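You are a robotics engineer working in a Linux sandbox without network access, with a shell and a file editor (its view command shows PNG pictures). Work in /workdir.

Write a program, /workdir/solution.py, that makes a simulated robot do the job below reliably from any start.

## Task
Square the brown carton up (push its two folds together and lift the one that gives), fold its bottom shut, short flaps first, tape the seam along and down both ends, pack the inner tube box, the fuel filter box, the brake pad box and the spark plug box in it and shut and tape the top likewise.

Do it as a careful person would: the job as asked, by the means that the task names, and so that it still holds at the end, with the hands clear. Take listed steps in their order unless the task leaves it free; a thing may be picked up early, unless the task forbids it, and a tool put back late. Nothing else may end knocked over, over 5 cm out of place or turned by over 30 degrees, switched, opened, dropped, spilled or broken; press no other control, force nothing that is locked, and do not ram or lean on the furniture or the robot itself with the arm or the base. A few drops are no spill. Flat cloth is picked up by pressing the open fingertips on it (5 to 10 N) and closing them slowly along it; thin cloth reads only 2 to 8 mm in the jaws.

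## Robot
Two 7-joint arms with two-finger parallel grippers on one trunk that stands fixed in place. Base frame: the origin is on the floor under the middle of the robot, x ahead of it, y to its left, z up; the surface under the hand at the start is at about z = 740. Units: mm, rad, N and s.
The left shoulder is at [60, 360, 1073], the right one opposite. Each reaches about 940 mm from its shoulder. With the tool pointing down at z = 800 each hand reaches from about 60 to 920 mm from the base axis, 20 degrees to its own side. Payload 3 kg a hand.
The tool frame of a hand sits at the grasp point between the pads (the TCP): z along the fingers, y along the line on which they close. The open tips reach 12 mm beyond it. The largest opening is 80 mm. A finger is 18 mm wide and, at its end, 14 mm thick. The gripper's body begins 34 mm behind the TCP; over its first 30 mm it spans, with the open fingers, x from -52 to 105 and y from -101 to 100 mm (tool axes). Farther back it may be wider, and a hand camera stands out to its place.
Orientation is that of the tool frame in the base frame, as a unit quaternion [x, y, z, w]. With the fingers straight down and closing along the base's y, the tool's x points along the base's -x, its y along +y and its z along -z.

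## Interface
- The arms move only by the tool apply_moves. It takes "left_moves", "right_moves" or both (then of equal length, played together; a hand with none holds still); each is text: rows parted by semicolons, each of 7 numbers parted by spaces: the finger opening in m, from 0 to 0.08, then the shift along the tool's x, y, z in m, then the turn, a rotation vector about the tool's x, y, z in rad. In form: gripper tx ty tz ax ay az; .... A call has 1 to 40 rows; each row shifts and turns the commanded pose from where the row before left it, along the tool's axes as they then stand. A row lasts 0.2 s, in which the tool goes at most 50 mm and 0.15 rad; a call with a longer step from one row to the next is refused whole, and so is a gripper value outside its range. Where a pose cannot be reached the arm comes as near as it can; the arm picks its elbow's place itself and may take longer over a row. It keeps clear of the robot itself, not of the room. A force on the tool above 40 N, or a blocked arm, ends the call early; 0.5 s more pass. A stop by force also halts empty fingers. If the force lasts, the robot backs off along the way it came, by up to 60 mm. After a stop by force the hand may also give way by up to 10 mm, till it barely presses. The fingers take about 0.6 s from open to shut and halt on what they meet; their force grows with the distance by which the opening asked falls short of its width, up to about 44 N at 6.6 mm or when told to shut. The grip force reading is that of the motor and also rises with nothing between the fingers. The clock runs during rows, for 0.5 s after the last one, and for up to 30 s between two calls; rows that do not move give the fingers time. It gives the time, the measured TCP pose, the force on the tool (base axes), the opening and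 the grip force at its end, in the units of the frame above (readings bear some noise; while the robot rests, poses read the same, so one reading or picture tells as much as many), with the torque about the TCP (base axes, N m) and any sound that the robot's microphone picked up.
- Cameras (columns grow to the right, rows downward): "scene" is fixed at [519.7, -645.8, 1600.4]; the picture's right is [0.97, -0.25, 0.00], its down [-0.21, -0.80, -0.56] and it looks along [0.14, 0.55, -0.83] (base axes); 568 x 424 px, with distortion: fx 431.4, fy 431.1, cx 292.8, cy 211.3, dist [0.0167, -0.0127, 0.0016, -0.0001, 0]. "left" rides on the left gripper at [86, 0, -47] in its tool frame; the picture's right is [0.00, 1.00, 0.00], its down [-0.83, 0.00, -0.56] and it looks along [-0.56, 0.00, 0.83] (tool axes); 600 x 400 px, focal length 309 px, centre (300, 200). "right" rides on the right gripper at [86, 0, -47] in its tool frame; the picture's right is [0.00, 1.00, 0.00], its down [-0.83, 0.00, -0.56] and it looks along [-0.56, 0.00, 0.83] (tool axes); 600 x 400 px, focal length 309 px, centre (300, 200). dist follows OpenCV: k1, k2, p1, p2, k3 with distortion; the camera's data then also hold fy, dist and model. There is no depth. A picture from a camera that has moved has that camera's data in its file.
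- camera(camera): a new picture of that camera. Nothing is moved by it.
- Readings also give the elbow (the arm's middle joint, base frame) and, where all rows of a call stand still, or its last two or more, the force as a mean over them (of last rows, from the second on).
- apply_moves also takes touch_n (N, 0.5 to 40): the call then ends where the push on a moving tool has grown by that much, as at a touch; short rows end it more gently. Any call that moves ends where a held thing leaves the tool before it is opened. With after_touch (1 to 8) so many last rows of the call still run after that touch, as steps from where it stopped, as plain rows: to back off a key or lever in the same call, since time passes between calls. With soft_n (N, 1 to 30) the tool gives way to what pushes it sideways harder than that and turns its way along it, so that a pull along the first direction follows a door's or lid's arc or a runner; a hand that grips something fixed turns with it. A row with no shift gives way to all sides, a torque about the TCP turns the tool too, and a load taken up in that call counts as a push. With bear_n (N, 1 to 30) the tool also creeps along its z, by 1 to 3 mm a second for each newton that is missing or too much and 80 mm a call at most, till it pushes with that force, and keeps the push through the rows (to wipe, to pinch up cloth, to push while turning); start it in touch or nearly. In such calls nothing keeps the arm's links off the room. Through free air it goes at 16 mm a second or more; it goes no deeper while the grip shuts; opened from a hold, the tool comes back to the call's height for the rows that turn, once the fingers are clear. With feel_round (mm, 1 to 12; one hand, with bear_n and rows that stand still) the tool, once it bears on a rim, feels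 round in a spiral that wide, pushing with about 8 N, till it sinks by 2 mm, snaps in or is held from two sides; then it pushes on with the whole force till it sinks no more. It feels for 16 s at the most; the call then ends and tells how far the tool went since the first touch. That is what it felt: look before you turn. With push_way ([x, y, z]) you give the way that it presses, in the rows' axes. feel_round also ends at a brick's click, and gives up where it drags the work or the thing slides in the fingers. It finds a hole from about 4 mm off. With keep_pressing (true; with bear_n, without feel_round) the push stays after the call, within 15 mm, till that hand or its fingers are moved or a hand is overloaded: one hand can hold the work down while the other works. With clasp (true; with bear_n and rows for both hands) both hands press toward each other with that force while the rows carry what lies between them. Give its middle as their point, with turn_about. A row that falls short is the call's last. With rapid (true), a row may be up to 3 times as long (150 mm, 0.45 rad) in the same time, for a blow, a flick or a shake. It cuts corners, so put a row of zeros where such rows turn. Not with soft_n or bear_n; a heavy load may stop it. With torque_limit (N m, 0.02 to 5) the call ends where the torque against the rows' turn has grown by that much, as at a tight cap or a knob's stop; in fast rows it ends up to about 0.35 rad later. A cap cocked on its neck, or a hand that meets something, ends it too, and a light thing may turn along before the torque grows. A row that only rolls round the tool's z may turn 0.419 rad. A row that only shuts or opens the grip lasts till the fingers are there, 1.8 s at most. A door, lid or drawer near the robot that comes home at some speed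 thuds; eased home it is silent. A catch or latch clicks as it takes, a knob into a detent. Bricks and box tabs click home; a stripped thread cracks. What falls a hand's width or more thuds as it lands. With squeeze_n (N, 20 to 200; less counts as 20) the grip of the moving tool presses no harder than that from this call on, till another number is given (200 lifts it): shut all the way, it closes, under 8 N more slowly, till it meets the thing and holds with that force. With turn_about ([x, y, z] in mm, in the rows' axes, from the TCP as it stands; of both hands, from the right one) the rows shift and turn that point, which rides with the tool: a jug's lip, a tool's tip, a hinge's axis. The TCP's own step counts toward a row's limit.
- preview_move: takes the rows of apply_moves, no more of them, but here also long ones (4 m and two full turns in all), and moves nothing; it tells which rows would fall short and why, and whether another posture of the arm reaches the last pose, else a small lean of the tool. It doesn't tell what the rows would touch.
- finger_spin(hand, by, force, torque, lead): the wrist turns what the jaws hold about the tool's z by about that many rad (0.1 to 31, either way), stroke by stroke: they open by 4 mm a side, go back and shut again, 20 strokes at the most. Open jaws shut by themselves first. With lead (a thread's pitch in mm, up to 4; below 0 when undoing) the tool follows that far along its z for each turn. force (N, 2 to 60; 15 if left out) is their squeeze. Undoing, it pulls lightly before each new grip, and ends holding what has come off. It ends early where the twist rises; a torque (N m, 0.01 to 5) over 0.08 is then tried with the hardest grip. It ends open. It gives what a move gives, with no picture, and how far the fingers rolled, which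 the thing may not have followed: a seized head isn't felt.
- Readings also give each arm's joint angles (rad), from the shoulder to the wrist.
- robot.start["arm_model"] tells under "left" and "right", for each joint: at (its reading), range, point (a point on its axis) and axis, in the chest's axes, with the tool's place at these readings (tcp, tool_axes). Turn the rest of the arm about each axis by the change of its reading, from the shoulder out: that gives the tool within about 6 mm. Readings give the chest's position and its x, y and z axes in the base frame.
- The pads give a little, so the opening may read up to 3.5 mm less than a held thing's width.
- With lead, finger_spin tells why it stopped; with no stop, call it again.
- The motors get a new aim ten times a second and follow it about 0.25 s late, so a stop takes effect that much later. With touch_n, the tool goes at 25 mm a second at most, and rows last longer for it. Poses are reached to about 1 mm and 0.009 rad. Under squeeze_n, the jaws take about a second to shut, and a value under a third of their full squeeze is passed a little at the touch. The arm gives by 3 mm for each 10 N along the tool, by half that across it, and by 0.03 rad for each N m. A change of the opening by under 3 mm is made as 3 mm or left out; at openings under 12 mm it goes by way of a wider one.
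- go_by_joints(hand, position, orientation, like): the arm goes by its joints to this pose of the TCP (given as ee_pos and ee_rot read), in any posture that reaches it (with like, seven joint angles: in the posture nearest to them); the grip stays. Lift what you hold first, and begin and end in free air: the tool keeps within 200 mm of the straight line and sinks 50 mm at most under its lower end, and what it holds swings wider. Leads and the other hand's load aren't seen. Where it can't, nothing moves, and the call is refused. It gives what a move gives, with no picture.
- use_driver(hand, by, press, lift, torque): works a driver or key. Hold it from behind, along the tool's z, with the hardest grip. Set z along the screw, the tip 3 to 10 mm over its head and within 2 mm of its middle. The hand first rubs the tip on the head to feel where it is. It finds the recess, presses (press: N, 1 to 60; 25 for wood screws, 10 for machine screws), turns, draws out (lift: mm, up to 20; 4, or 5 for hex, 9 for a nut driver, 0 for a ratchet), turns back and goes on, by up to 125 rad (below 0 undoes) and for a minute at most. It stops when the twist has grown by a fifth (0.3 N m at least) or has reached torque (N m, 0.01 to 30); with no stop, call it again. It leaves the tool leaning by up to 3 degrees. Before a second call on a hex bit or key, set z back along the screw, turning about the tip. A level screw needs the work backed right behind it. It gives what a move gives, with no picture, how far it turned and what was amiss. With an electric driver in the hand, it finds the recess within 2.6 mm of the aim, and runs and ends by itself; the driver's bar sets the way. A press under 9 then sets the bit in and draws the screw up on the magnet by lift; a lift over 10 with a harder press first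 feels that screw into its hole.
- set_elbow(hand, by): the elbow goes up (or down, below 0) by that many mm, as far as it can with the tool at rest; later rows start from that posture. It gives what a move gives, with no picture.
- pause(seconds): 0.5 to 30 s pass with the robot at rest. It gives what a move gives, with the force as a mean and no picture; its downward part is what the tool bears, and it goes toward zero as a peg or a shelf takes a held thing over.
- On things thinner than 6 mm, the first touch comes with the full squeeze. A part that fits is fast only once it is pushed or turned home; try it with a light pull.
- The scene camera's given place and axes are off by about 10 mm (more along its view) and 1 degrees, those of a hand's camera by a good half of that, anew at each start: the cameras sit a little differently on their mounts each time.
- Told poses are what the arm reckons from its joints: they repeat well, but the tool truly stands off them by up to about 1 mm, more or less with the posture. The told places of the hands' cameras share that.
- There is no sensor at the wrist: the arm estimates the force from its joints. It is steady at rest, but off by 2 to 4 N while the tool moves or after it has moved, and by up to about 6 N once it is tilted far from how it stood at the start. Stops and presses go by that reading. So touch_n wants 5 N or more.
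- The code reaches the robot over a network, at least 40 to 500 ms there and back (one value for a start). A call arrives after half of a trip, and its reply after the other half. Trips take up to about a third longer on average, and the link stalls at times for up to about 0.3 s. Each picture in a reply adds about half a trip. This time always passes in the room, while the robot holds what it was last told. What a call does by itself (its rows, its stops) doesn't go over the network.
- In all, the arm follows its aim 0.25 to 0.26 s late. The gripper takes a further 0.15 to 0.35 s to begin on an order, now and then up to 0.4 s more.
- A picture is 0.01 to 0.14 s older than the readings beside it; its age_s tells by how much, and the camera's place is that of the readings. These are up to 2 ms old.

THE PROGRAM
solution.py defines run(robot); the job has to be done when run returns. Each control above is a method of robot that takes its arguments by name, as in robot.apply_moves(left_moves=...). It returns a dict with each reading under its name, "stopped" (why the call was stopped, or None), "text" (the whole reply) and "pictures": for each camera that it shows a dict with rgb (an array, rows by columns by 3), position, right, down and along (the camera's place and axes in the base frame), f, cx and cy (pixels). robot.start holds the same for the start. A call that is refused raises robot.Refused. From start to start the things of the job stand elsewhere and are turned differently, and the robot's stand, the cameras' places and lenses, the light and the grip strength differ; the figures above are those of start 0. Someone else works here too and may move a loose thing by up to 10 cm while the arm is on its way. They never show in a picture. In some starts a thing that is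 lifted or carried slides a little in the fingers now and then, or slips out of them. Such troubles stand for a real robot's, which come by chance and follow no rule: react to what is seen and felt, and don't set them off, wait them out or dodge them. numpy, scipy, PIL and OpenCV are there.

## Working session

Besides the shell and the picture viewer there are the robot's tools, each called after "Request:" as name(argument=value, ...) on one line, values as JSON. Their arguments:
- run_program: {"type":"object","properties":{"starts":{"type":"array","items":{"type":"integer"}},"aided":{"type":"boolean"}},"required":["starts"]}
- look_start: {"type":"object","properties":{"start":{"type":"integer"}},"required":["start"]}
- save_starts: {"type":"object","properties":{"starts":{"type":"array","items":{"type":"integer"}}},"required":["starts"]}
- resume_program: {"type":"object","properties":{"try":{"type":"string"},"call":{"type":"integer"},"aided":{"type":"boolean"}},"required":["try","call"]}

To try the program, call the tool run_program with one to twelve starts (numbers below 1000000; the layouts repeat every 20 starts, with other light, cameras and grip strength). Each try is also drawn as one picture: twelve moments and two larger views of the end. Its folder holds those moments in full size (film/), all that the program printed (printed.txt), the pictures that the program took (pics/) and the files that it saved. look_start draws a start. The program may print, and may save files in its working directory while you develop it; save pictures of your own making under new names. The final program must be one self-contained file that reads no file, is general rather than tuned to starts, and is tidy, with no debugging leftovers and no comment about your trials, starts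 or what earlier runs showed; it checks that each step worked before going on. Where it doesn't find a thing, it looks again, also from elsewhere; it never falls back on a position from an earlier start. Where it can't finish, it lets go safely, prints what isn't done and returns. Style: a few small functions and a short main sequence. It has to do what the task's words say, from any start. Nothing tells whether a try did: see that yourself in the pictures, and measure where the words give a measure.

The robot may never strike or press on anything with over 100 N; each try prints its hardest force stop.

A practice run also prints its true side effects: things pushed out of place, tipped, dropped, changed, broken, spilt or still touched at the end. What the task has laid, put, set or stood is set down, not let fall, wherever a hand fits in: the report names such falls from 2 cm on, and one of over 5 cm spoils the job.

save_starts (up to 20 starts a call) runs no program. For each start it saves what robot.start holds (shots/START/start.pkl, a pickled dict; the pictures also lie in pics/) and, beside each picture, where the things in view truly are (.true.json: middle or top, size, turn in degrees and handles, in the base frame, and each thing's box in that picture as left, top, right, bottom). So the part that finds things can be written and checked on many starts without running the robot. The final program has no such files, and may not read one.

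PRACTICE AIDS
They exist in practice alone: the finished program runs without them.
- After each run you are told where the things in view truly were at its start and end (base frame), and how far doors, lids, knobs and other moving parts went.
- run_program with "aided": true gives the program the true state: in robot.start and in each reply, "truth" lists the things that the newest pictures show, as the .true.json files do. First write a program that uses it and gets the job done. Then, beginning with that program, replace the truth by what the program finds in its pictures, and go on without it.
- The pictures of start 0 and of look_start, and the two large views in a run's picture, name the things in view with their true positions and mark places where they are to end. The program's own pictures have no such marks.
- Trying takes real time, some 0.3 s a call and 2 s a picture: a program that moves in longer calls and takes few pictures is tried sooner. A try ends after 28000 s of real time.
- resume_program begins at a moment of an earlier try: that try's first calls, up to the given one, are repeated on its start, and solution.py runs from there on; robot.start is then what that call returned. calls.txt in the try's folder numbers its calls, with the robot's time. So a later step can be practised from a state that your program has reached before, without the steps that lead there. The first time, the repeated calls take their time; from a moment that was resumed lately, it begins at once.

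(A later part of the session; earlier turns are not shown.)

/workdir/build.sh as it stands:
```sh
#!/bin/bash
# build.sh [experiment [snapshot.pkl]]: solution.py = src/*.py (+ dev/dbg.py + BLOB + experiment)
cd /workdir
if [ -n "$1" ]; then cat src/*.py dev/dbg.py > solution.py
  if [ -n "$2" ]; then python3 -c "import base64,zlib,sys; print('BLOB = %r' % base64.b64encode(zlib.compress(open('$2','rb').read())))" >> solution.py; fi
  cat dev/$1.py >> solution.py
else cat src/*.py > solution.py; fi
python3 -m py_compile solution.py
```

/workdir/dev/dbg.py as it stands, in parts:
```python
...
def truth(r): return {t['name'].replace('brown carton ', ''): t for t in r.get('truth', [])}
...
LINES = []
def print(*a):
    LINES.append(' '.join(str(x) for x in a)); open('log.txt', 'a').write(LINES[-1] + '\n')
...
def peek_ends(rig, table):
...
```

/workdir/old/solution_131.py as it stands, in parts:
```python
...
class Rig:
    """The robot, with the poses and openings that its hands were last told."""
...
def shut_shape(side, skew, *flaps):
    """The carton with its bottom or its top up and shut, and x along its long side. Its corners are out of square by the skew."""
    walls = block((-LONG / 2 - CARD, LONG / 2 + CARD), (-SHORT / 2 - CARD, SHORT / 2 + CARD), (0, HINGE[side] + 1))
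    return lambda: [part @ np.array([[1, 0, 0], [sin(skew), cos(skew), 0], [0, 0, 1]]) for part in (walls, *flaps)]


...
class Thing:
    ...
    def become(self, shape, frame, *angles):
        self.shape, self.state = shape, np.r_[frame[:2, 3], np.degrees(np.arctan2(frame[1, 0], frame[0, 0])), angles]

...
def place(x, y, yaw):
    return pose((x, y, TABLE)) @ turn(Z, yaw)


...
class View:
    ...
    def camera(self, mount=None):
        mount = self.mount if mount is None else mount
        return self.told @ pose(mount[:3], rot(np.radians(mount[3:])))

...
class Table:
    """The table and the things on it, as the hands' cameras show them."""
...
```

View /workdir/v/a.png

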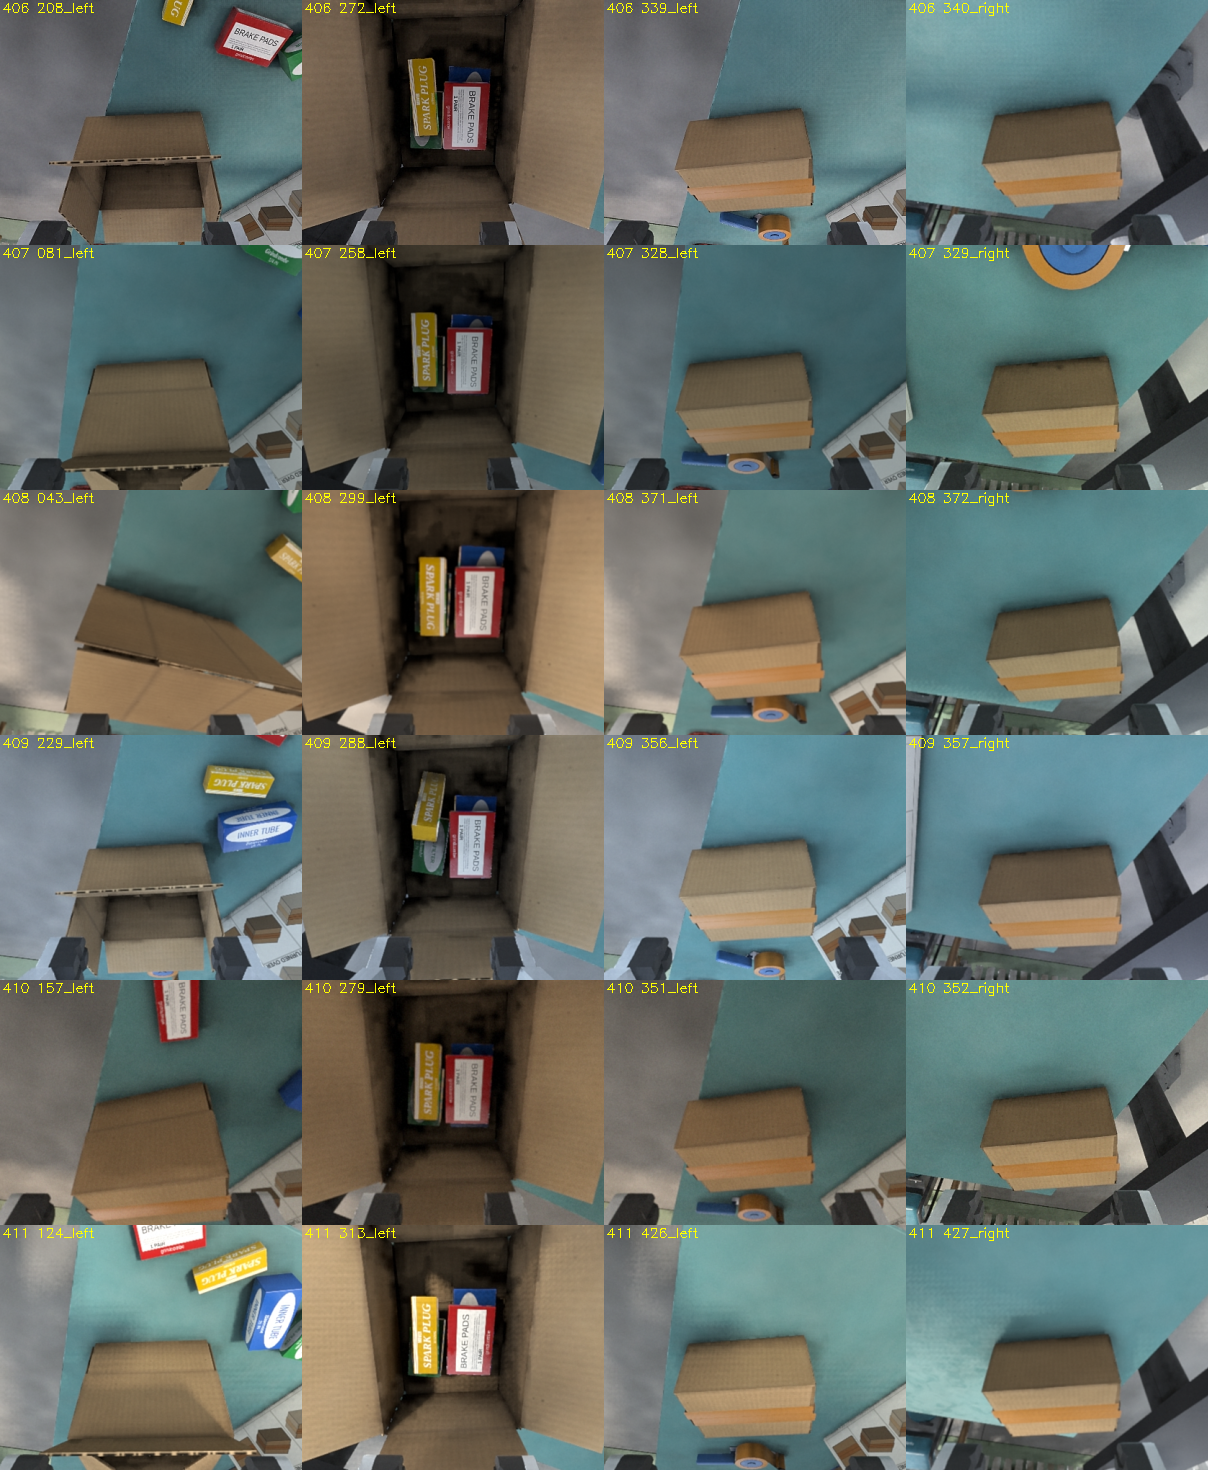

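Request:
run_program(starts=[412,413,414,415,416,417,418,419])

```text
start 412: the program ran to its end; ended at 664 s after 296 calls; force stops 0; side effects: inner tube box was let fall 2 cm into its place; picture: runs/132_start412/film.png
truly, at the start (base frame, mm): brown carton middle [626.0, -164.0, 742.0], turned -88.0 degrees; inner tube box middle [749.0, 35.0, 762.0], turned 157.0 degrees; brown carton inside top [577.0, -165.0, 818.0], turned -88.0 degrees; fuel filter box middle [789.0, 131.0, 760.0], turned 7.0 degrees; brake pad box middle [557.0, 145.0, 751.0], turned -106.0 degrees; spark plug box middle [561.0, 24.0, 753.0], turned 145.0 degrees; brown carton back bottom flap middle [537.0, -317.0, 751.0], turned to 0.0 degrees (shut 90.0, open 0.0); brown carton back wall middle [631.0, -313.0, 751.0], turned to 178.0 degrees (shut 90.0, open 0.0); brown carton front bottom flap middle [532.0, -167.0, 742.0], turned to 0.0 degrees (shut 90.0, open 0.0); brown carton left bottom flap middle [535.0, -136.0, 748.0], turned to 0.0 degrees (shut 90.0, open 0.0); brown carton back top flap middle [725.0, -310.0, 751.0], turned to 0.0 degrees (shut 90.0, open 0.0); brown carton left wall middle [625.0, -134.0, 748.0], turned to 2.0 degrees (shut 90.0, open 0.0); blue tape gun middle [673.0, -565.0, 769.0], turned 20.0 degrees; brown carton front top flap middle [720.0, -161.0, 742.0], turned to 0.0 degrees (shut 90.0, open 0.0); brown carton left top flap middle [715.0, -131.0, 748.0], turned to 0.0 degrees (shut 90.0, open 0.0)
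truly, at the end (base frame, mm): brown carton middle [507.0, -136.0, 797.0], turned 30.0 degrees; brown carton front top flap middle [526.0, -169.0, 853.0], turned to 90.3 degrees (shut 90.0, open 0.0); brown carton back top flap middle [570.0, -232.0, 853.0], turned to 90.3 degrees (shut 90.0, open 0.0); brown carton back wall middle [589.0, -266.0, 797.0], turned to 92.6 degrees (shut 90.0, open 0.0); blue tape gun middle [674.0, -566.0, 769.0], turned 21.0 degrees; brown carton right top flap middle [608.0, -168.0, 849.0], turned to 90.0 degrees (shut 90.0, open 0.0); brown carton left top flap middle [488.0, -234.0, 849.0], turned to 90.0 degrees (shut 90.0, open 0.0); brown carton right wall middle [641.0, -147.0, 797.0], turned to 87.4 degrees (shut 90.0, open 0.0); brown carton left wall middle [456.0, -254.0, 797.0], turned to 87.4 degrees (shut 90.0, open 0.0); leaflet middle [965.0, -203.0, 873.0], turned -82.0 degrees
truly, parts that move: brown carton back bottom flap turns from 90 (shut) to 0 (open) degrees: 0 at the start, -54.8 to 90.3 on the way, 90 at the end; brown carton back wall turns from 90 (shut) to 0 (open) degrees: 178 at the start, 53.4 to 178 on the way, 92.6 at the end; brown carton front bottom flap turns from 90 (shut) to 0 (open) degrees: 0 at the start, -56.1 to 90.4 on the way, 90 at the end; brown carton left bottom flap turns from 90 (shut) to 0 (open) degrees: 0 at the start, 0 to 90.5 on the way, 89.7 at the end; brown carton back top flap turns from 90 (shut) to 0 (open) degrees: 0 at the start, -83.2 to 90.3 on the way, 90.3 at the end; brown carton left wall turns from 90 (shut) to 0 (open) degrees: 2 at the start, 2 to 126.6 on the way, 87.4 at the end; brown carton front top flap turns from 90 (shut) to 0 (open) degrees: 0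 at the start, -86.5 to 90.4 on the way, 90.3 at the end; brown carton left top flap turns from 90 (shut) to 0 (open) degrees: 0 at the start, 0 to 90 on the way, 90 at the end

start 413: the program ran to its end; ended at 643 s after 306 calls; force stops 0; side effects: none; picture: runs/132_start413/film.png
truly, at the start (base frame, mm): brown carton middle [653.0, -113.0, 742.0], turned -104.0 degrees; inner tube box middle [439.0, 186.0, 762.0], turned -142.0 degrees; brown carton inside top [605.0, -100.0, 818.0], turned -104.0 degrees; fuel filter box middle [673.0, 94.0, 760.0], turned 19.0 degrees; brake pad box middle [552.0, 185.0, 751.0], turned 64.0 degrees; spark plug box middle [451.0, 54.0, 753.0], turned -61.0 degrees; brown carton back wall middle [616.0, -258.0, 751.0], turned to 178.0 degrees (shut 90.0, open 0.0); brown carton back bottom flap middle [525.0, -235.0, 751.0], turned to 0.0 degrees (shut 90.0, open 0.0); brown carton right bottom flap middle [522.0, -265.0, 744.0], turned to -0.0 degrees (shut 90.0, open 0.0); brown carton right wall middle [609.0, -287.0, 744.0], turned to 2.0 degrees (shut 90.0, open 0.0); brown carton back top flap middle [707.0, -281.0, 751.0], turned to 0.0 degrees (shut 90.0, open 0.0); brown carton front bottom flap middle [562.0, -90.0, 742.0], turned to 0.0 degrees (shut 90.0, open 0.0); brown carton left bottom flap middle [573.0, -61.0, 748.0], turned to 0.0 degrees (shut 90.0, open 0.0); brown carton left wall middle [660.0, -83.0, 748.0], turned to 2.0 degrees (shut 90.0, open 0.0); brown carton front top flap middle [744.0, -135.0, 742.0], turned to 0.0 degrees (shut 90.0, open 0.0); brown carton left top flap middle [748.0, -105.0, 748.0], turned to 0.0 degrees (shut 90.0, open 0.0)
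truly, at the end (base frame, mm): brown carton middle [507.0, -132.0, 797.0], turned 27.0 degrees; blue tape gun middle [629.0, -458.0, 769.0], turned 5.0 degrees; brown carton front top flap middle [525.0, -166.0, 853.0], turned to 90.3 degrees (shut 90.0, open 0.0); brown carton back top flap middle [566.0, -232.0, 853.0], turned to 90.3 degrees (shut 90.0, open 0.0); brown carton back wall middle [584.0, -266.0, 797.0], turned to 92.6 degrees (shut 90.0, open 0.0); brown carton right top flap middle [607.0, -169.0, 849.0], turned to 90.0 degrees (shut 90.0, open 0.0); brown carton left top flap middle [484.0, -229.0, 849.0], turned to 90.0 degrees (shut 90.0, open 0.0); brown carton right wall middle [640.0, -150.0, 797.0], turned to 87.4 degrees (shut 90.0, open 0.0); brown carton left wall middle [451.0, -248.0, 797.0], turned to 87.4 degrees (shut 90.0, open 0.0)
truly, parts that move: brown carton back wall turns from 90 (shut) to 0 (open) degrees: 178 at the start, 60.1 to 178 on the way, 92.6 at the end; brown carton back bottom flap turns from 90 (shut) to 0 (open) degrees: 0 at the start, -54.3 to 90.3 on the way, 90 at the end; brown carton right bottom flap turns from 90 (shut) to 0 (open) degrees: -0 at the start, -0 to 90.1 on the way, 89.7 at the end; brown carton right wall turns from 90 (shut) to 0 (open) degrees: 2 at the start, 2 to 119.9 on the way, 87.4 at the end; brown carton back top flap turns from 90 (shut) to 0 (open) degrees: 0 at the start, -86.3 to 90.3 on the way, 90.3 at the end; brown carton front bottom flap turns from 90 (shut) to 0 (open) degrees: 0 at the start, -56.1 to 90.4 on the way, 90 at the end; brown carton left bottom flap turns from 90 (shut) to 0 (open) degrees: 0 at the start, 0 to 90.4 on the way, 89.7 at the end; brown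 carton left wall turns from 90 (shut) to 0 (open) degrees: 2 at the start, 2 to 119.9 on the way, 87.4 at the end

start 414: the program ran to its end; ended at 836 s after 339 calls; force stops 0; side effects: fuel filter box was let fall 2 cm into its place; picture: runs/132_start414/film.png
truly, at the start (base frame, mm): brown carton middle [645.0, -213.0, 742.0], turned -78.0 degrees; inner tube box middle [742.0, -41.0, 762.0], turned -15.0 degrees; brown carton inside top [597.0, -223.0, 818.0], turned -78.0 degrees; fuel filter box middle [592.0, 31.0, 760.0], turned 165.0 degrees; brake pad box middle [691.0, 73.0, 751.0], turned -71.0 degrees; spark plug box middle [567.0, -56.0, 753.0], turned -166.0 degrees; brown carton left bottom flap middle [551.0, -202.0, 748.0], turned to 0.0 degrees (shut 90.0, open 0.0); brown carton front bottom flap middle [553.0, -232.0, 742.0], turned to 0.0 degrees (shut 90.0, open 0.0); brown carton back bottom flap middle [585.0, -379.0, 751.0], turned to 0.0 degrees (shut 90.0, open 0.0); brown carton right bottom flap middle [595.0, -407.0, 744.0], turned to -0.0 degrees (shut 90.0, open 0.0); brown carton left wall middle [639.0, -183.0, 748.0], turned to 2.0 degrees (shut 90.0, open 0.0); brown carton back wall middle [676.0, -359.0, 751.0], turned to 178.0 degrees (shut 90.0, open 0.0); brown carton right wall middle [683.0, -389.0, 744.0], turned to 2.0 degrees (shut 90.0, open 0.0); brown carton left top flap middle [727.0, -164.0, 748.0], turned to 0.0 degrees (shut 90.0, open 0.0)
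truly, at the end (base frame, mm): brown carton middle [551.0, -93.0, 797.0], turned 28.0 degrees; brown carton front top flap middle [569.0, -127.0, 853.0], turned to 90.3 degrees (shut 90.0, open 0.0); brown carton back top flap middle [610.0, -193.0, 853.0], turned to 90.3 degrees (shut 90.0, open 0.0); brown carton back wall middle [628.0, -226.0, 797.0], turned to 92.5 degrees (shut 90.0, open 0.0); brown carton right top flap middle [651.0, -129.0, 849.0], turned to 90.0 degrees (shut 90.0, open 0.0); brown carton left top flap middle [528.0, -190.0, 849.0], turned to 90.0 degrees (shut 90.0, open 0.0); brown carton right wall middle [684.0, -110.0, 797.0], turned to 87.5 degrees (shut 90.0, open 0.0); brown carton left wall middle [495.0, -210.0, 797.0], turned to 87.5 degrees (shut 90.0, open 0.0); blue tape gun middle [761.0, -626.0, 769.0], turned 28.0 degrees; leaflet middle [998.0, -197.0, 873.0], turned -88.0 degrees
truly, parts that move: brown carton left bottom flap turns from 90 (shut) to 0 (open) degrees: 0 at the start, 0 to 90 on the way, 89.7 at the end; brown carton front bottom flap turns from 90 (shut) to 0 (open) degrees: 0 at the start, -55.7 to 90.3 on the way, 90 at the end; brown carton back bottom flap turns from 90 (shut) to 0 (open) degrees: 0 at the start, -54.8 to 90.3 on the way, 90 at the end; brown carton right bottom flap turns from 90 (shut) to 0 (open) degrees: -0 at the start, -0 to 90 on the way, 89.7 at the end; brown carton left wall turns from 90 (shut) to 0 (open) degrees: 2 at the start, 2 to 113.7 on the way, 87.5 at the end; brown carton back wall turns from 90 (shut) to 0 (open) degrees: 178 at the start, 66.3 to 178 on the way, 92.5 at the end; brown carton right wall turns from 90 (shut) to 0 (open) degrees: 2 at the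 start, 2 to 113.7 on the way, 87.5 at the end; brown carton left top flap turns from 90 (shut) to 0 (open) degrees: 0 at the start, 0 to 90.1 on the way, 90 at the end

start 415: the program ran to its end; ended at 722 s after 328 calls; force stops 0; side effects: none; picture: runs/132_start415/film.png
truly, at the start (base frame, mm): brown carton middle [489.0, -167.0, 742.0], turned -92.0 degrees; inner tube box middle [646.0, 38.0, 762.0], turned -24.0 degrees; brown carton inside top [439.0, -165.0, 818.0], turned -92.0 degrees; fuel filter box middle [334.0, -54.0, 760.0], turned -93.0 degrees; brake pad box middle [456.0, 28.0, 751.0], turned 3.0 degrees; spark plug box middle [322.0, 76.0, 753.0], turned -84.0 degrees; brown carton back wall middle [483.0, -317.0, 751.0], turned to 178.0 degrees (shut 90.0, open 0.0); brown carton back bottom flap middle [389.0, -313.0, 751.0], turned to 0.0 degrees (shut 90.0, open 0.0); brown carton right wall middle [481.0, -347.0, 744.0], turned to 2.0 degrees (shut 90.0, open 0.0); brown carton right bottom flap middle [392.0, -343.0, 744.0], turned to -0.0 degrees (shut 90.0, open 0.0); brown carton back top flap middle [576.0, -321.0, 751.0], turned to 0.0 degrees (shut 90.0, open 0.0); brown carton right top flap middle [571.0, -350.0, 744.0], turned to -0.0 degrees (shut 90.0, open 0.0); brown carton front bottom flap middle [395.0, -163.0, 742.0], turned to 0.0 degrees (shut 90.0, open 0.0); brown carton left wall middle [490.0, -137.0, 748.0], turned to 2.0 degrees (shut 90.0, open 0.0); blue tape gun middle [490.0, -554.0, 769.0], turned 24.0 degrees; brown carton left bottom flap middle [400.0, -133.0, 748.0], turned to 0.0 degrees (shut 90.0, open 0.0)
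truly, at the end (base frame, mm): brown carton middle [484.0, -151.0, 797.0], turned 29.0 degrees; brown carton front top flap middle [503.0, -184.0, 853.0], turned to 90.3 degrees (shut 90.0, open 0.0); brown carton back top flap middle [545.0, -249.0, 853.0], turned to 90.3 degrees (shut 90.0, open 0.0); brown carton back wall middle [564.0, -282.0, 797.0], turned to 92.5 degrees (shut 90.0, open 0.0); blue tape gun middle [492.0, -552.0, 769.0], turned 24.0 degrees; brown carton right top flap middle [585.0, -185.0, 849.0], turned to 90.0 degrees (shut 90.0, open 0.0); brown carton left top flap middle [463.0, -248.0, 849.0], turned to 90.0 degrees (shut 90.0, open 0.0); leaflet middle [841.0, -294.0, 873.0], turned -94.0 degrees; brown carton right wall middle [618.0, -165.0, 797.0], turned to 87.5 degrees (shut 90.0, open 0.0); brown carton left wall middle [431.0, -268.0, 797.0], turned to 87.5 degrees (shut 90.0, open 0.0)
truly, parts that move: brown carton back wall turns from 90 (shut) to 0 (open) degrees: 178 at the start, 46.5 to 178 on the way, 92.5 at the end; brown carton back bottom flap turns from 90 (shut) to 0 (open) degrees: 0 at the start, -54.9 to 90.3 on the way, 90 at the end; brown carton right wall turns from 90 (shut) to 0 (open) degrees: 2 at the start, 2 to 133.5 on the way, 87.5 at the end; brown carton right bottom flap turns from 90 (shut) to 0 (open) degrees: -0 at the start, -0 to 90.6 on the way, 89.7 at the end; brown carton back top flap turns from 90 (shut) to 0 (open) degrees: 0 at the start, -87.8 to 90.3 on the way, 90.3 at the end; brown carton right top flap turns from 90 (shut) to 0 (open) degrees: -0 at the start, -0 to 90.7 on the way, 90 at the end; brown carton front bottom flap turns from 90 (shut) to 0 (open) degrees: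 0 at the start, -55.9 to 90.4 on the way, 90 at the end; brown carton left wall turns from 90 (shut) to 0 (open) degrees: 2 at the start, 2 to 133.5 on the way, 87.5 at the end

start 416: the program ran to its end; ended at 754 s after 348 calls; force stops 0; side effects: fuel filter box was let fall 2 cm into its place; picture: runs/132_start416/film.png
truly, at the start (base frame, mm): brown carton middle [617.0, -190.0, 742.0], turned -85.0 degrees; inner tube box middle [651.0, 14.0, 762.0], turned -57.0 degrees; brown carton inside top [568.0, -194.0, 818.0], turned -85.0 degrees; fuel filter box middle [792.0, 56.0, 760.0], turned -23.0 degrees; brake pad box middle [494.0, 59.0, 751.0], turned 91.0 degrees; spark plug box middle [462.0, -93.0, 753.0], turned -87.0 degrees; brown carton back bottom flap middle [536.0, -347.0, 751.0], turned to 0.0 degrees (shut 90.0, open 0.0); brown carton back wall middle [630.0, -340.0, 751.0], turned to 178.0 degrees (shut 90.0, open 0.0); brown carton front bottom flap middle [524.0, -198.0, 742.0], turned to 0.0 degrees (shut 90.0, open 0.0); brown carton left bottom flap middle [525.0, -168.0, 748.0], turned to 0.0 degrees (shut 90.0, open 0.0); brown carton back top flap middle [723.0, -332.0, 751.0], turned to 0.0 degrees (shut 90.0, open 0.0); brown carton left wall middle [615.0, -160.0, 748.0], turned to 2.0 degrees (shut 90.0, open 0.0); blue tape gun middle [661.0, -597.0, 769.0], turned 5.0 degrees; brown carton front top flap middle [711.0, -182.0, 742.0], turned to 0.0 degrees (shut 90.0, open 0.0); brown carton left top flap middle [705.0, -153.0, 748.0], turned to 0.0 degrees (shut 90.0, open 0.0)
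truly, at the end (base frame, mm): brown carton middle [501.0, -124.0, 797.0], turned 30.0 degrees; brown carton front top flap middle [521.0, -157.0, 853.0], turned to 90.3 degrees (shut 90.0, open 0.0); brown carton back top flap middle [565.0, -220.0, 853.0], turned to 90.3 degrees (shut 90.0, open 0.0); brown carton right top flap middle [603.0, -156.0, 849.0], turned to 90.0 degrees (shut 90.0, open 0.0); brown carton back wall middle [584.0, -253.0, 797.0], turned to 92.6 degrees (shut 90.0, open 0.0); blue tape gun middle [662.0, -596.0, 769.0], turned 4.0 degrees; brown carton left top flap middle [483.0, -222.0, 849.0], turned to 90.0 degrees (shut 90.0, open 0.0); brown carton right wall middle [635.0, -135.0, 797.0], turned to 87.4 degrees (shut 90.0, open 0.0); brown carton left wall middle [450.0, -242.0, 797.0], turned to 87.4 degrees (shut 90.0, open 0.0); brown carton back bottom flap middle [565.0, -220.0, 742.0], turned to 90.0 degrees (shut 90.0, open 0.0); leaflet middle [959.0, -230.0, 873.0], turned -92.0 degrees
truly, parts that move: brown carton back bottom flap turns from 90 (shut) to 0 (open) degrees: 0 at the start, -55.4 to 90.3 on the way, 90 at the end; brown carton back wall turns from 90 (shut) to 0 (open) degrees: 178 at the start, 58 to 178 on the way, 92.6 at the end; brown carton front bottom flap turns from 90 (shut) to 0 (open) degrees: 0 at the start, -53.9 to 90.4 on the way, 90 at the end; brown carton left bottom flap turns from 90 (shut) to 0 (open) degrees: 0 at the start, 0 to 90 on the way, 89.7 at the end; brown carton back top flap turns from 90 (shut) to 0 (open) degrees: 0 at the start, -83.4 to 90.3 on the way, 90.3 at the end; brown carton left wall turns from 90 (shut) to 0 (open) degrees: 2 at the start, 2 to 122 on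 the way, 87.4 at the end; brown carton front top flap turns from 90 (shut) to 0 (open) degrees: 0 at the start, -87.5 to 90.3 on the way, 90.3 at the end; brown carton left top flap turns from 90 (shut) to 0 (open) degrees: 0 at the start, 0 to 90 on the way, 90 at the end
The tape gun: stopped in row 17 (right hand): the held thing left the tool; the commanded pose is now the measured one.

start 417: the program ran to its end; ended at 707 s after 306 calls; force stops 0; side effects: none; picture: runs/132_start417/film.png
truly, at the start (base frame, mm): brown carton middle [626.0, -211.0, 742.0], turned -115.0 degrees; inner tube box middle [744.0, 17.0, 762.0], turned -138.0 degrees; brown carton inside top [582.0, -189.0, 818.0], turned -115.0 degrees; fuel filter box middle [727.0, 128.0, 760.0], turned -89.0 degrees; brake pad box middle [518.0, 109.0, 751.0], turned -81.0 degrees; spark plug box middle [623.0, 77.0, 753.0], turned 177.0 degrees; brown carton back wall middle [562.0, -346.0, 751.0], turned to 178.0 degrees (shut 90.0, open 0.0); brown carton back top flap middle [647.0, -386.0, 751.0], turned to 0.0 degrees (shut 90.0, open 0.0); brown carton back bottom flap middle [477.0, -306.0, 751.0], turned to 0.0 degrees (shut 90.0, open 0.0); brown carton right bottom flap middle [468.0, -334.0, 744.0], turned to -0.0 degrees (shut 90.0, open 0.0); blue tape gun middle [677.0, -539.0, 769.0], turned 32.0 degrees; brown carton front top flap middle [711.0, -251.0, 742.0], turned to 0.0 degrees (shut 90.0, open 0.0); brown carton left wall middle [639.0, -183.0, 748.0], turned to 2.0 degrees (shut 90.0, open 0.0); brown carton front bottom flap middle [542.0, -170.0, 742.0], turned to 0.0 degrees (shut 90.0, open 0.0); brown carton left top flap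 middle [720.0, -222.0, 748.0], turned to 0.0 degrees (shut 90.0, open 0.0); brown carton left bottom flap middle [558.0, -145.0, 748.0], turned to 0.0 degrees (shut 90.0, open 0.0)
truly, at the end (base frame, mm): brown carton middle [508.0, -132.0, 797.0], turned 27.0 degrees; brown carton front top flap middle [526.0, -165.0, 853.0], turned to 90.3 degrees (shut 90.0, open 0.0); brown carton back top flap middle [567.0, -231.0, 853.0], turned to 90.3 degrees (shut 90.0, open 0.0); blue tape gun middle [677.0, -537.0, 769.0], turned 32.0 degrees; brown carton back wall middle [584.0, -265.0, 797.0], turned to 92.6 degrees (shut 90.0, open 0.0); brown carton right top flap middle [608.0, -168.0, 849.0], turned to 90.0 degrees (shut 90.0, open 0.0); brown carton left top flap middle [485.0, -228.0, 849.0], turned to 90.0 degrees (shut 90.0, open 0.0); brown carton right wall middle [641.0, -149.0, 797.0], turned to 87.4 degrees (shut 90.0, open 0.0); brown carton left wall middle [451.0, -247.0, 797.0], turned to 87.4 degrees (shut 90.0, open 0.0)
truly, parts that move: brown carton back wall turns from 90 (shut) to 0 (open) degrees: 178 at the start, 55.6 to 178 on the way, 92.6 at the end; brown carton back top flap turns from 90 (shut) to 0 (open) degrees: 0 at the start, -84.9 to 90.3 on the way, 90.3 at the end; brown carton back bottom flap turns from 90 (shut) to 0 (open) degrees: 0 at the start, -55 to 90.3 on the way, 90 at the end; brown carton right bottom flap turns from 90 (shut) to 0 (open) degrees: -0 at the start, -0 to 90.1 on the way, 89.7 at the end; brown carton front top flap turns from 90 (shut) to 0 (open) degrees: 0 at the start, -86.8 to 90.4 on the way, 90.3 at the end; brown carton left wall turns from 90 (shut) to 0 (open) degrees: 2 at the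 start, 2 to 124.4 on the way, 87.4 at the end; brown carton front bottom flap turns from 90 (shut) to 0 (open) degrees: 0 at the start, -55.4 to 90.4 on the way, 90 at the end; brown carton left top flap turns from 90 (shut) to 0 (open) degrees: 0 at the start, 0 to 90.1 on the way, 90 at the end

start 418: the program ran to its end; ended at 692 s after 326 calls; force stops 0; side effects: fuel filter box was let fall 2 cm into its place; picture: runs/132_start418/film.png
truly, at the start (base frame, mm): brown carton middle [615.0, -246.0, 742.0], turned -108.0 degrees; inner tube box middle [657.0, -48.0, 762.0], turned 0.0 degrees; brown carton inside top [568.0, -231.0, 818.0], turned -108.0 degrees; fuel filter box middle [575.0, 88.0, 760.0], turned -90.0 degrees; brake pad box middle [457.0, 29.0, 751.0], turned -13.0 degrees; spark plug box middle [536.0, -63.0, 753.0], turned -166.0 degrees; brown carton back bottom flap middle [479.0, -360.0, 751.0], turned to 0.0 degrees (shut 90.0, open 0.0); brown carton back wall middle [568.0, -389.0, 751.0], turned to 178.0 degrees (shut 90.0, open 0.0); brown carton front bottom flap middle [526.0, -217.0, 742.0], turned to 0.0 degrees (shut 90.0, open 0.0); brown carton back top flap middle [658.0, -418.0, 751.0], turned to 0.0 degrees (shut 90.0, open 0.0); brown carton left bottom flap middle [539.0, -190.0, 748.0], turned to 0.0 degrees (shut 90.0, open 0.0); blue tape gun middle [602.0, -591.0, 769.0], turned -2.0 degrees; brown carton left wall middle [624.0, -218.0, 748.0], turned to 2.0 degrees (shut 90.0, open 0.0); brown carton front top flap middle [704.0, -276.0, 742.0], turned to 0.0 degrees (shut 90.0, open 0.0); brown carton left top flap middle [710.0, -246.0, 748.0], turned to 0.0 degrees (shut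 90.0, open 0.0)
truly, at the end (base frame, mm): brown carton middle [507.0, -132.0, 797.0], turned 28.0 degrees; brown carton front top flap middle [525.0, -165.0, 853.0], turned to 90.3 degrees (shut 90.0, open 0.0); brown carton back top flap middle [567.0, -230.0, 853.0], turned to 90.3 degrees (shut 90.0, open 0.0); brown carton back wall middle [585.0, -264.0, 797.0], turned to 92.6 degrees (shut 90.0, open 0.0); blue tape gun middle [603.0, -592.0, 769.0], turned -2.0 degrees; brown carton right top flap middle [607.0, -167.0, 849.0], turned to 90.0 degrees (shut 90.0, open 0.0); brown carton left top flap middle [485.0, -229.0, 849.0], turned to 90.0 degrees (shut 90.0, open 0.0); brown carton right wall middle [640.0, -148.0, 797.0], turned to 87.4 degrees (shut 90.0, open 0.0); brown carton left wall middle [452.0, -248.0, 797.0], turned to 87.4 degrees (shut 90.0, open 0.0); brown carton front bottom flap middle [525.0, -165.0, 742.0], turned to 90.0 degrees (shut 90.0, open 0.0); leaflet middle [898.0, -241.0, 873.0], turned -86.0 degrees
truly, parts that move: brown carton back bottom flap turns from 90 (shut) to 0 (open) degrees: 0 at the start, -54.5 to 90.3 on the way, 90 at the end; brown carton back wall turns from 90 (shut) to 0 (open) degrees: 178 at the start, 60.4 to 178 on the way, 92.6 at the end; brown carton front bottom flap turns from 90 (shut) to 0 (open) degrees: 0 at the start, -54.9 to 90.3 on the way, 90 at the end; brown carton back top flap turns from 90 (shut) to 0 (open) degrees: 0 at the start, -85.1 to 90.3 on the way, 90.3 at the end; brown carton left bottom flap turns from 90 (shut) to 0 (open) degrees: 0 at the start, 0 to 90.3 on the way, 89.7 at the end; brown carton left wall turns from 90 (shut) to 0 (open) degrees: 2 at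 the start, 2 to 119.6 on the way, 87.4 at the end; brown carton front top flap turns from 90 (shut) to 0 (open) degrees: 0 at the start, -86.9 to 90.3 on the way, 90.3 at the end; brown carton left top flap turns from 90 (shut) to 0 (open) degrees: 0 at the start, 0 to 91.1 on the way, 90 at the end

start 419: the program ran to its end; ended at 857 s after 370 calls; force stops 0; side effects: inner tube box was let fall 2 cm into its place; fuel filter box was let fall 2 cm into its place; picture: runs/132_start419/film.png
truly, at the start (base frame, mm): brown carton middle [443.0, -140.0, 742.0], turned -85.0 degrees; inner tube box middle [587.0, 81.0, 762.0], turned 37.0 degrees; brown carton inside top [394.0, -145.0, 818.0], turned -85.0 degrees; fuel filter box middle [709.0, 84.0, 760.0], turned 158.0 degrees; brake pad box middle [472.0, 186.0, 751.0], turned -71.0 degrees; spark plug box middle [416.0, 82.0, 753.0], turned 135.0 degrees; brown carton back wall middle [457.0, -289.0, 751.0], turned to 178.0 degrees (shut 90.0, open 0.0); brown carton back top flap middle [550.0, -281.0, 751.0], turned to 0.0 degrees (shut 90.0, open 0.0); brown carton back bottom flap middle [364.0, -298.0, 751.0], turned to 0.0 degrees (shut 90.0, open 0.0); brown carton left wall middle [441.0, -110.0, 748.0], turned to 2.0 degrees (shut 90.0, open 0.0); brown carton front top flap middle [537.0, -132.0, 742.0], turned to 0.0 degrees (shut 90.0, open 0.0); brown carton left top flap middle [530.0, -102.0, 748.0], turned to 0.0 degrees (shut 90.0, open 0.0); brown carton front bottom flap middle [350.0, -149.0, 742.0], turned to 0.0 degrees (shut 90.0, open 0.0); brown carton left bottom flap middle [351.0, -118.0, 748.0], turned to 0.0 degrees (shut 90.0, open 0.0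); blue tape gun middle [532.0, -535.0, 769.0], turned -5.0 degrees
truly, at the end (base frame, mm): brown carton middle [513.0, -132.0, 797.0], turned 26.0 degrees; brown carton front top flap middle [530.0, -166.0, 853.0], turned to 90.3 degrees (shut 90.0, open 0.0); brown carton back top flap middle [568.0, -233.0, 853.0], turned to 90.3 degrees (shut 90.0, open 0.0); blue tape gun middle [533.0, -534.0, 769.0], turned -5.0 degrees; brown carton back wall middle [585.0, -268.0, 797.0], turned to 92.0 degrees (shut 90.0, open 0.0); brown carton right top flap middle [611.0, -171.0, 849.0], turned to 90.0 degrees (shut 90.0, open 0.0); brown carton left top flap middle [487.0, -229.0, 849.0], turned to 90.0 degrees (shut 90.0, open 0.0); brown carton right wall middle [645.0, -153.0, 797.0], turned to 88.0 degrees (shut 90.0, open 0.0); brown carton left wall middle [453.0, -247.0, 797.0], turned to 88.0 degrees (shut 90.0, open 0.0); brown carton front bottom flap middle [530.0, -166.0, 742.0], turned to 90.0 degrees (shut 90.0, open 0.0); leaflet middle [899.0, -232.0, 873.0], turned -94.0 degrees
truly, parts that move: brown carton back wall turns from 90 (shut) to 0 (open) degrees: 178 at the start, 46.3 to 178 on the way, 92 at the end; brown carton back top flap turns from 90 (shut) to 0 (open) degrees: 0 at the start, -85.3 to 90.3 on the way, 90.3 at the end; brown carton back bottom flap turns from 90 (shut) to 0 (open) degrees: 0 at the start, -55.5 to 90.3 on the way, 90 at the end; brown carton left wall turns from 90 (shut) to 0 (open) degrees: 2 at the start, 2 to 133.7 on the way, 88 at the end; brown carton front top flap turns from 90 (shut) to 0 (open) degrees: 0 at the start, -87.2 to 90.3 on the way, 90.3 at the end; brown carton left top flap turns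 from 90 (shut) to 0 (open) degrees: 0 at the start, 0 to 90.2 on the way, 90 at the end; brown carton front bottom flap turns from 90 (shut) to 0 (open) degrees: 0 at the start, -55.1 to 90.3 on the way, 90 at the end; brown carton left bottom flap turns from 90 (shut) to 0 (open) degrees: 0 at the start, 0 to 90 on the way, 89.7 at the end
Shutting the bottom: stopped in row 6 (right hand): the held thing left the tool; the commanded pose is now the measured one.
Shutting the bottom: stopped in row 5 (right hand): the held thing left the tool; the commanded pose is now the measured one.
```

```bash
cd /workdir; python3 dev/check.py runs/132_start4*; python3 - <<'E'
import cv2
im = cv2.imread('/workdir/v/a.png'); im = im[:, 302:]; h = len(im) // 2
cv2.imwrite('/workdir/v/a.png', cv2.resize(cv2.hconcat([im[:h], im[h:]]), None, fx=0.85, fy=0.85, interpolation=cv2.INTER_AREA))
E
for d in runs/131_* runs/132_*; do echo -n "$(tail -1 $d/calls.txt | cut -d' ' -f1) "; done
```

```text
292 281 323 310 307 379 296 306 335 328 348 306 326 370 
```

View /workdir/v/a.png

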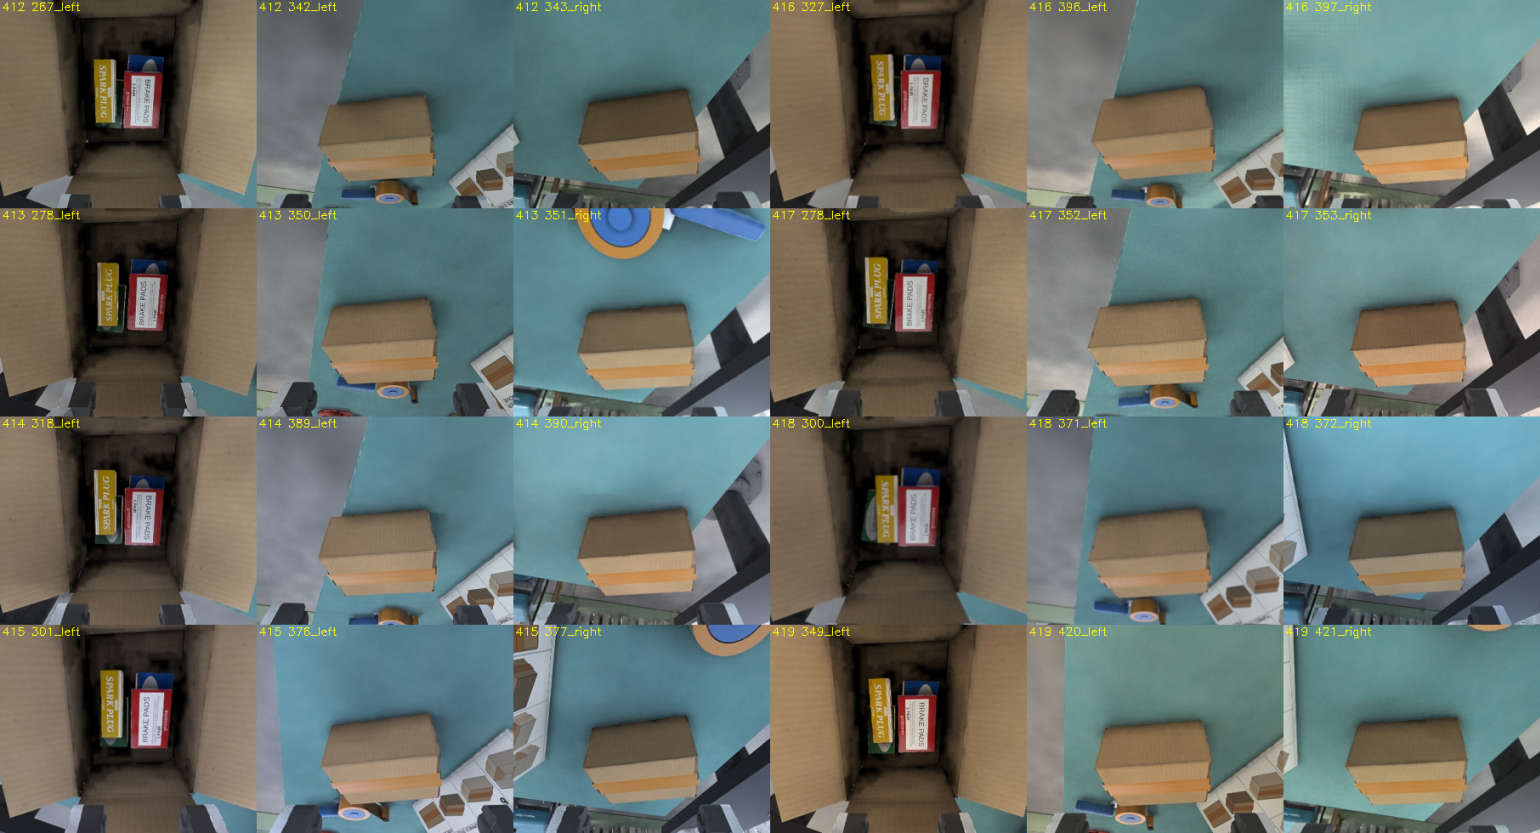

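```bash
cd /workdir && cat > dev/e34.py <<'E'
def run(robot):
    rig = Rig(robot); table = Table(rig); T = {}
    for cam in ('left', 'right', 'scene'): T.update(truth(robot.camera(camera=cam)))
    a, b = (np.array(T[n]['centre'][:2]) for n in ('left wall', 'right wall'))
    table.carton.become(shut_shape('top', 2), place(*(a + b) / 2, np.degrees(np.arctan2(*(b - a)[::-1]))))
    peek_ends(rig, table); builtins.print(LINES[-1])
E
./build.sh e34; for d in runs/131_start41* runs/132_*; do echo "$d $(grep -v camera $d/calls.txt | tail -1)"; done
```

```text
runs/131_start410 305 664.8 s apply_moves
runs/131_start411 377 789.5 s apply_moves
runs/132_start412 294 662.8 s apply_moves
runs/132_start413 304 642.6 s apply_moves
runs/132_start414 333 834.1 s apply_moves
runs/132_start415 326 720.9 s apply_moves
runs/132_start416 346 753.4 s apply_moves
runs/132_start417 304 705.6 s apply_moves
runs/132_start418 324 691.1 s apply_moves
runs/132_start419 368 855.9 s apply_moves
```

Request:
resume_program(try="131_start411", call=377, aided=true)

```text
start 411: the program ran to its end; ended at 797 s after 7 calls; force stops 1, the hardest at 41 N; side effects: inner tube box was let fall 2 cm into its place; fuel filter box was let fall 2 cm into its place; picture: runs/133_start411/film.png
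truly, at the start (base frame, mm): brown carton middle [638.0, -264.0, 742.0], turned -91.0 degrees; inner tube box middle [611.0, -56.0, 762.0], turned -63.0 degrees; brown carton inside top [588.0, -263.0, 818.0], turned -91.0 degrees; fuel filter box middle [752.0, -12.0, 760.0], turned -83.0 degrees; brake pad box middle [481.0, 16.0, 751.0], turned 33.0 degrees; spark plug box middle [504.0, -85.0, 753.0], turned -136.0 degrees; brown carton back bottom flap middle [542.0, -413.0, 751.0], turned to 0.0 degrees (shut 90.0, open 0.0); brown carton right bottom flap middle [546.0, -443.0, 744.0], turned to -0.0 degrees (shut 90.0, open 0.0); brown carton back wall middle [636.0, -414.0, 751.0], turned to 178.0 degrees (shut 90.0, open 0.0); brown carton right wall middle [636.0, -444.0, 744.0], turned to 2.0 degrees (shut 90.0, open 0.0); brown carton front bottom flap middle [544.0, -263.0, 742.0], turned to 0.0 degrees (shut 90.0, open 0.0); blue tape gun middle [658.0, -611.0, 769.0], turned 22.0 degrees; brown carton left bottom flap middle [548.0, -233.0, 748.0], turned to 0.0 degrees (shut 90.0, open 0.0); brown carton right top flap middle [726.0, -445.0, 744.0], turned to -0.0 degrees (shut 90.0, open 0.0); brown carton back top flap middle [730.0, -415.0, 751.0], turned to 0.0 degrees (shut 90.0, open 0.0); brown carton left wall middle [638.0, -234.0, 748.0], turned to 2.0 degrees (shut 90.0, open 0.0)
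truly, at the end (base frame, mm): brown carton middle [511.0, -135.0, 797.0], turned 26.0 degrees; brown carton right top flap middle [610.0, -174.0, 849.0], turned to 90.0 degrees (shut 90.0, open 0.0); brown carton right wall middle [643.0, -156.0, 797.0], turned to 87.4 degrees (shut 90.0, open 0.0); brown carton front top flap middle [527.0, -169.0, 853.0], turned to 90.3 degrees (shut 90.0, open 0.0); brown carton back top flap middle [567.0, -236.0, 853.0], turned to 90.3 degrees (shut 90.0, open 0.0); brown carton back wall middle [584.0, -270.0, 797.0], turned to 92.6 degrees (shut 90.0, open 0.0); brown carton left top flap middle [485.0, -231.0, 849.0], turned to 90.0 degrees (shut 90.0, open 0.0); brown carton left wall middle [451.0, -250.0, 797.0], turned to 87.4 degrees (shut 90.0, open 0.0); blue tape gun middle [658.0, -613.0, 769.0], turned 21.0 degrees; leaflet middle [978.0, -231.0, 873.0], turned -91.0 degrees
truly, parts that move: brown carton back bottom flap turns from 90 (shut) to 0 (open) degrees: 0 at the start, -54.5 to 90.3 on the way, 90 at the end; brown carton right bottom flap turns from 90 (shut) to 0 (open) degrees: -0 at the start, -0 to 90 on the way, 89.7 at the end; brown carton back wall turns from 90 (shut) to 0 (open) degrees: 178 at the start, 68.6 to 178 on the way, 92.6 at the end; brown carton right wall turns from 90 (shut) to 0 (open) degrees: 2 at the start, 2 to 111.4 on the way, 87.4 at the end; brown carton front bottom flap turns from 90 (shut) to 0 (open) degrees: 0 at the start, -55.8 to 90.3 on the way, 90 at the end; brown carton left bottom flap turns from 90 (shut) to 0 (open) degrees: 0 at the start, 0 to 90 on the way, 89.7 at the end; brown carton right top flap turns from 90 (shut) to 0 (open) degrees: -0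 at the start, -0 to 90.2 on the way, 90 at the end; brown carton back top flap turns from 90 (shut) to 0 (open) degrees: 0 at the start, -87.5 to 90.4 on the way, 90.3 at the end
legs near [(0, 105)] far [(0, 106)] grip []
```

Request:
resume_program(try="132_start419", call=368, aided=true)

```text
start 419: the program ran to its end; ended at 865 s after 7 calls; force stops 0; side effects: inner tube box was let fall 2 cm into its place; fuel filter box was let fall 2 cm into its place; picture: runs/134_start419/film.png
truly, at the start (base frame, mm): brown carton middle [443.0, -140.0, 742.0], turned -85.0 degrees; inner tube box middle [587.0, 81.0, 762.0], turned 37.0 degrees; brown carton inside top [394.0, -145.0, 818.0], turned -85.0 degrees; fuel filter box middle [709.0, 84.0, 760.0], turned 158.0 degrees; brake pad box middle [472.0, 186.0, 751.0], turned -71.0 degrees; spark plug box middle [416.0, 82.0, 753.0], turned 135.0 degrees; brown carton back wall middle [457.0, -289.0, 751.0], turned to 178.0 degrees (shut 90.0, open 0.0); brown carton back top flap middle [550.0, -281.0, 751.0], turned to 0.0 degrees (shut 90.0, open 0.0); brown carton back bottom flap middle [364.0, -298.0, 751.0], turned to 0.0 degrees (shut 90.0, open 0.0); brown carton left wall middle [441.0, -110.0, 748.0], turned to 2.0 degrees (shut 90.0, open 0.0); brown carton front top flap middle [537.0, -132.0, 742.0], turned to 0.0 degrees (shut 90.0, open 0.0); brown carton left top flap middle [530.0, -102.0, 748.0], turned to 0.0 degrees (shut 90.0, open 0.0); brown carton front bottom flap middle [350.0, -149.0, 742.0], turned to 0.0 degrees (shut 90.0, open 0.0); brown carton left bottom flap middle [351.0, -118.0, 748.0], turned to 0.0 degrees (shut 90.0, open 0.0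); blue tape gun middle [532.0, -535.0, 769.0], turned -5.0 degrees
truly, at the end (base frame, mm): brown carton middle [513.0, -132.0, 797.0], turned 26.0 degrees; brown carton right top flap middle [611.0, -171.0, 849.0], turned to 90.0 degrees (shut 90.0, open 0.0); brown carton right wall middle [645.0, -153.0, 797.0], turned to 88.0 degrees (shut 90.0, open 0.0); brown carton front top flap middle [530.0, -166.0, 853.0], turned to 90.3 degrees (shut 90.0, open 0.0); brown carton back top flap middle [568.0, -233.0, 853.0], turned to 90.3 degrees (shut 90.0, open 0.0); brown carton back wall middle [585.0, -268.0, 797.0], turned to 92.0 degrees (shut 90.0, open 0.0); brown carton left top flap middle [487.0, -229.0, 849.0], turned to 90.0 degrees (shut 90.0, open 0.0); blue tape gun middle [533.0, -534.0, 769.0], turned -5.0 degrees; leaflet middle [899.0, -232.0, 873.0], turned -94.0 degrees; brown carton left wall middle [453.0, -247.0, 797.0], turned to 88.0 degrees (shut 90.0, open 0.0)
truly, parts that move: brown carton back wall turns from 90 (shut) to 0 (open) degrees: 178 at the start, 46.3 to 178 on the way, 92 at the end; brown carton back top flap turns from 90 (shut) to 0 (open) degrees: 0 at the start, -85.3 to 90.3 on the way, 90.3 at the end; brown carton back bottom flap turns from 90 (shut) to 0 (open) degrees: 0 at the start, -55.5 to 90.3 on the way, 90 at the end; brown carton left wall turns from 90 (shut) to 0 (open) degrees: 2 at the start, 2 to 133.7 on the way, 88 at the end; brown carton front top flap turns from 90 (shut) to 0 (open) degrees: 0 at the start, -87.2 to 90.3 on the way, 90.3 at the end; brown carton left top flap turns from 90 (shut) to 0 (open) degrees: 0 at the start, 0 to 90.2 on the way, 90 at the end; brown carton front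 bottom flap turns from 90 (shut) to 0 (open) degrees: 0 at the start, -55.1 to 90.3 on the way, 90 at the end; brown carton left bottom flap turns from 90 (shut) to 0 (open) degrees: 0 at the start, 0 to 90 on the way, 89.7 at the end
legs near [(0, 94)] far [(0, 108)] grip []
```

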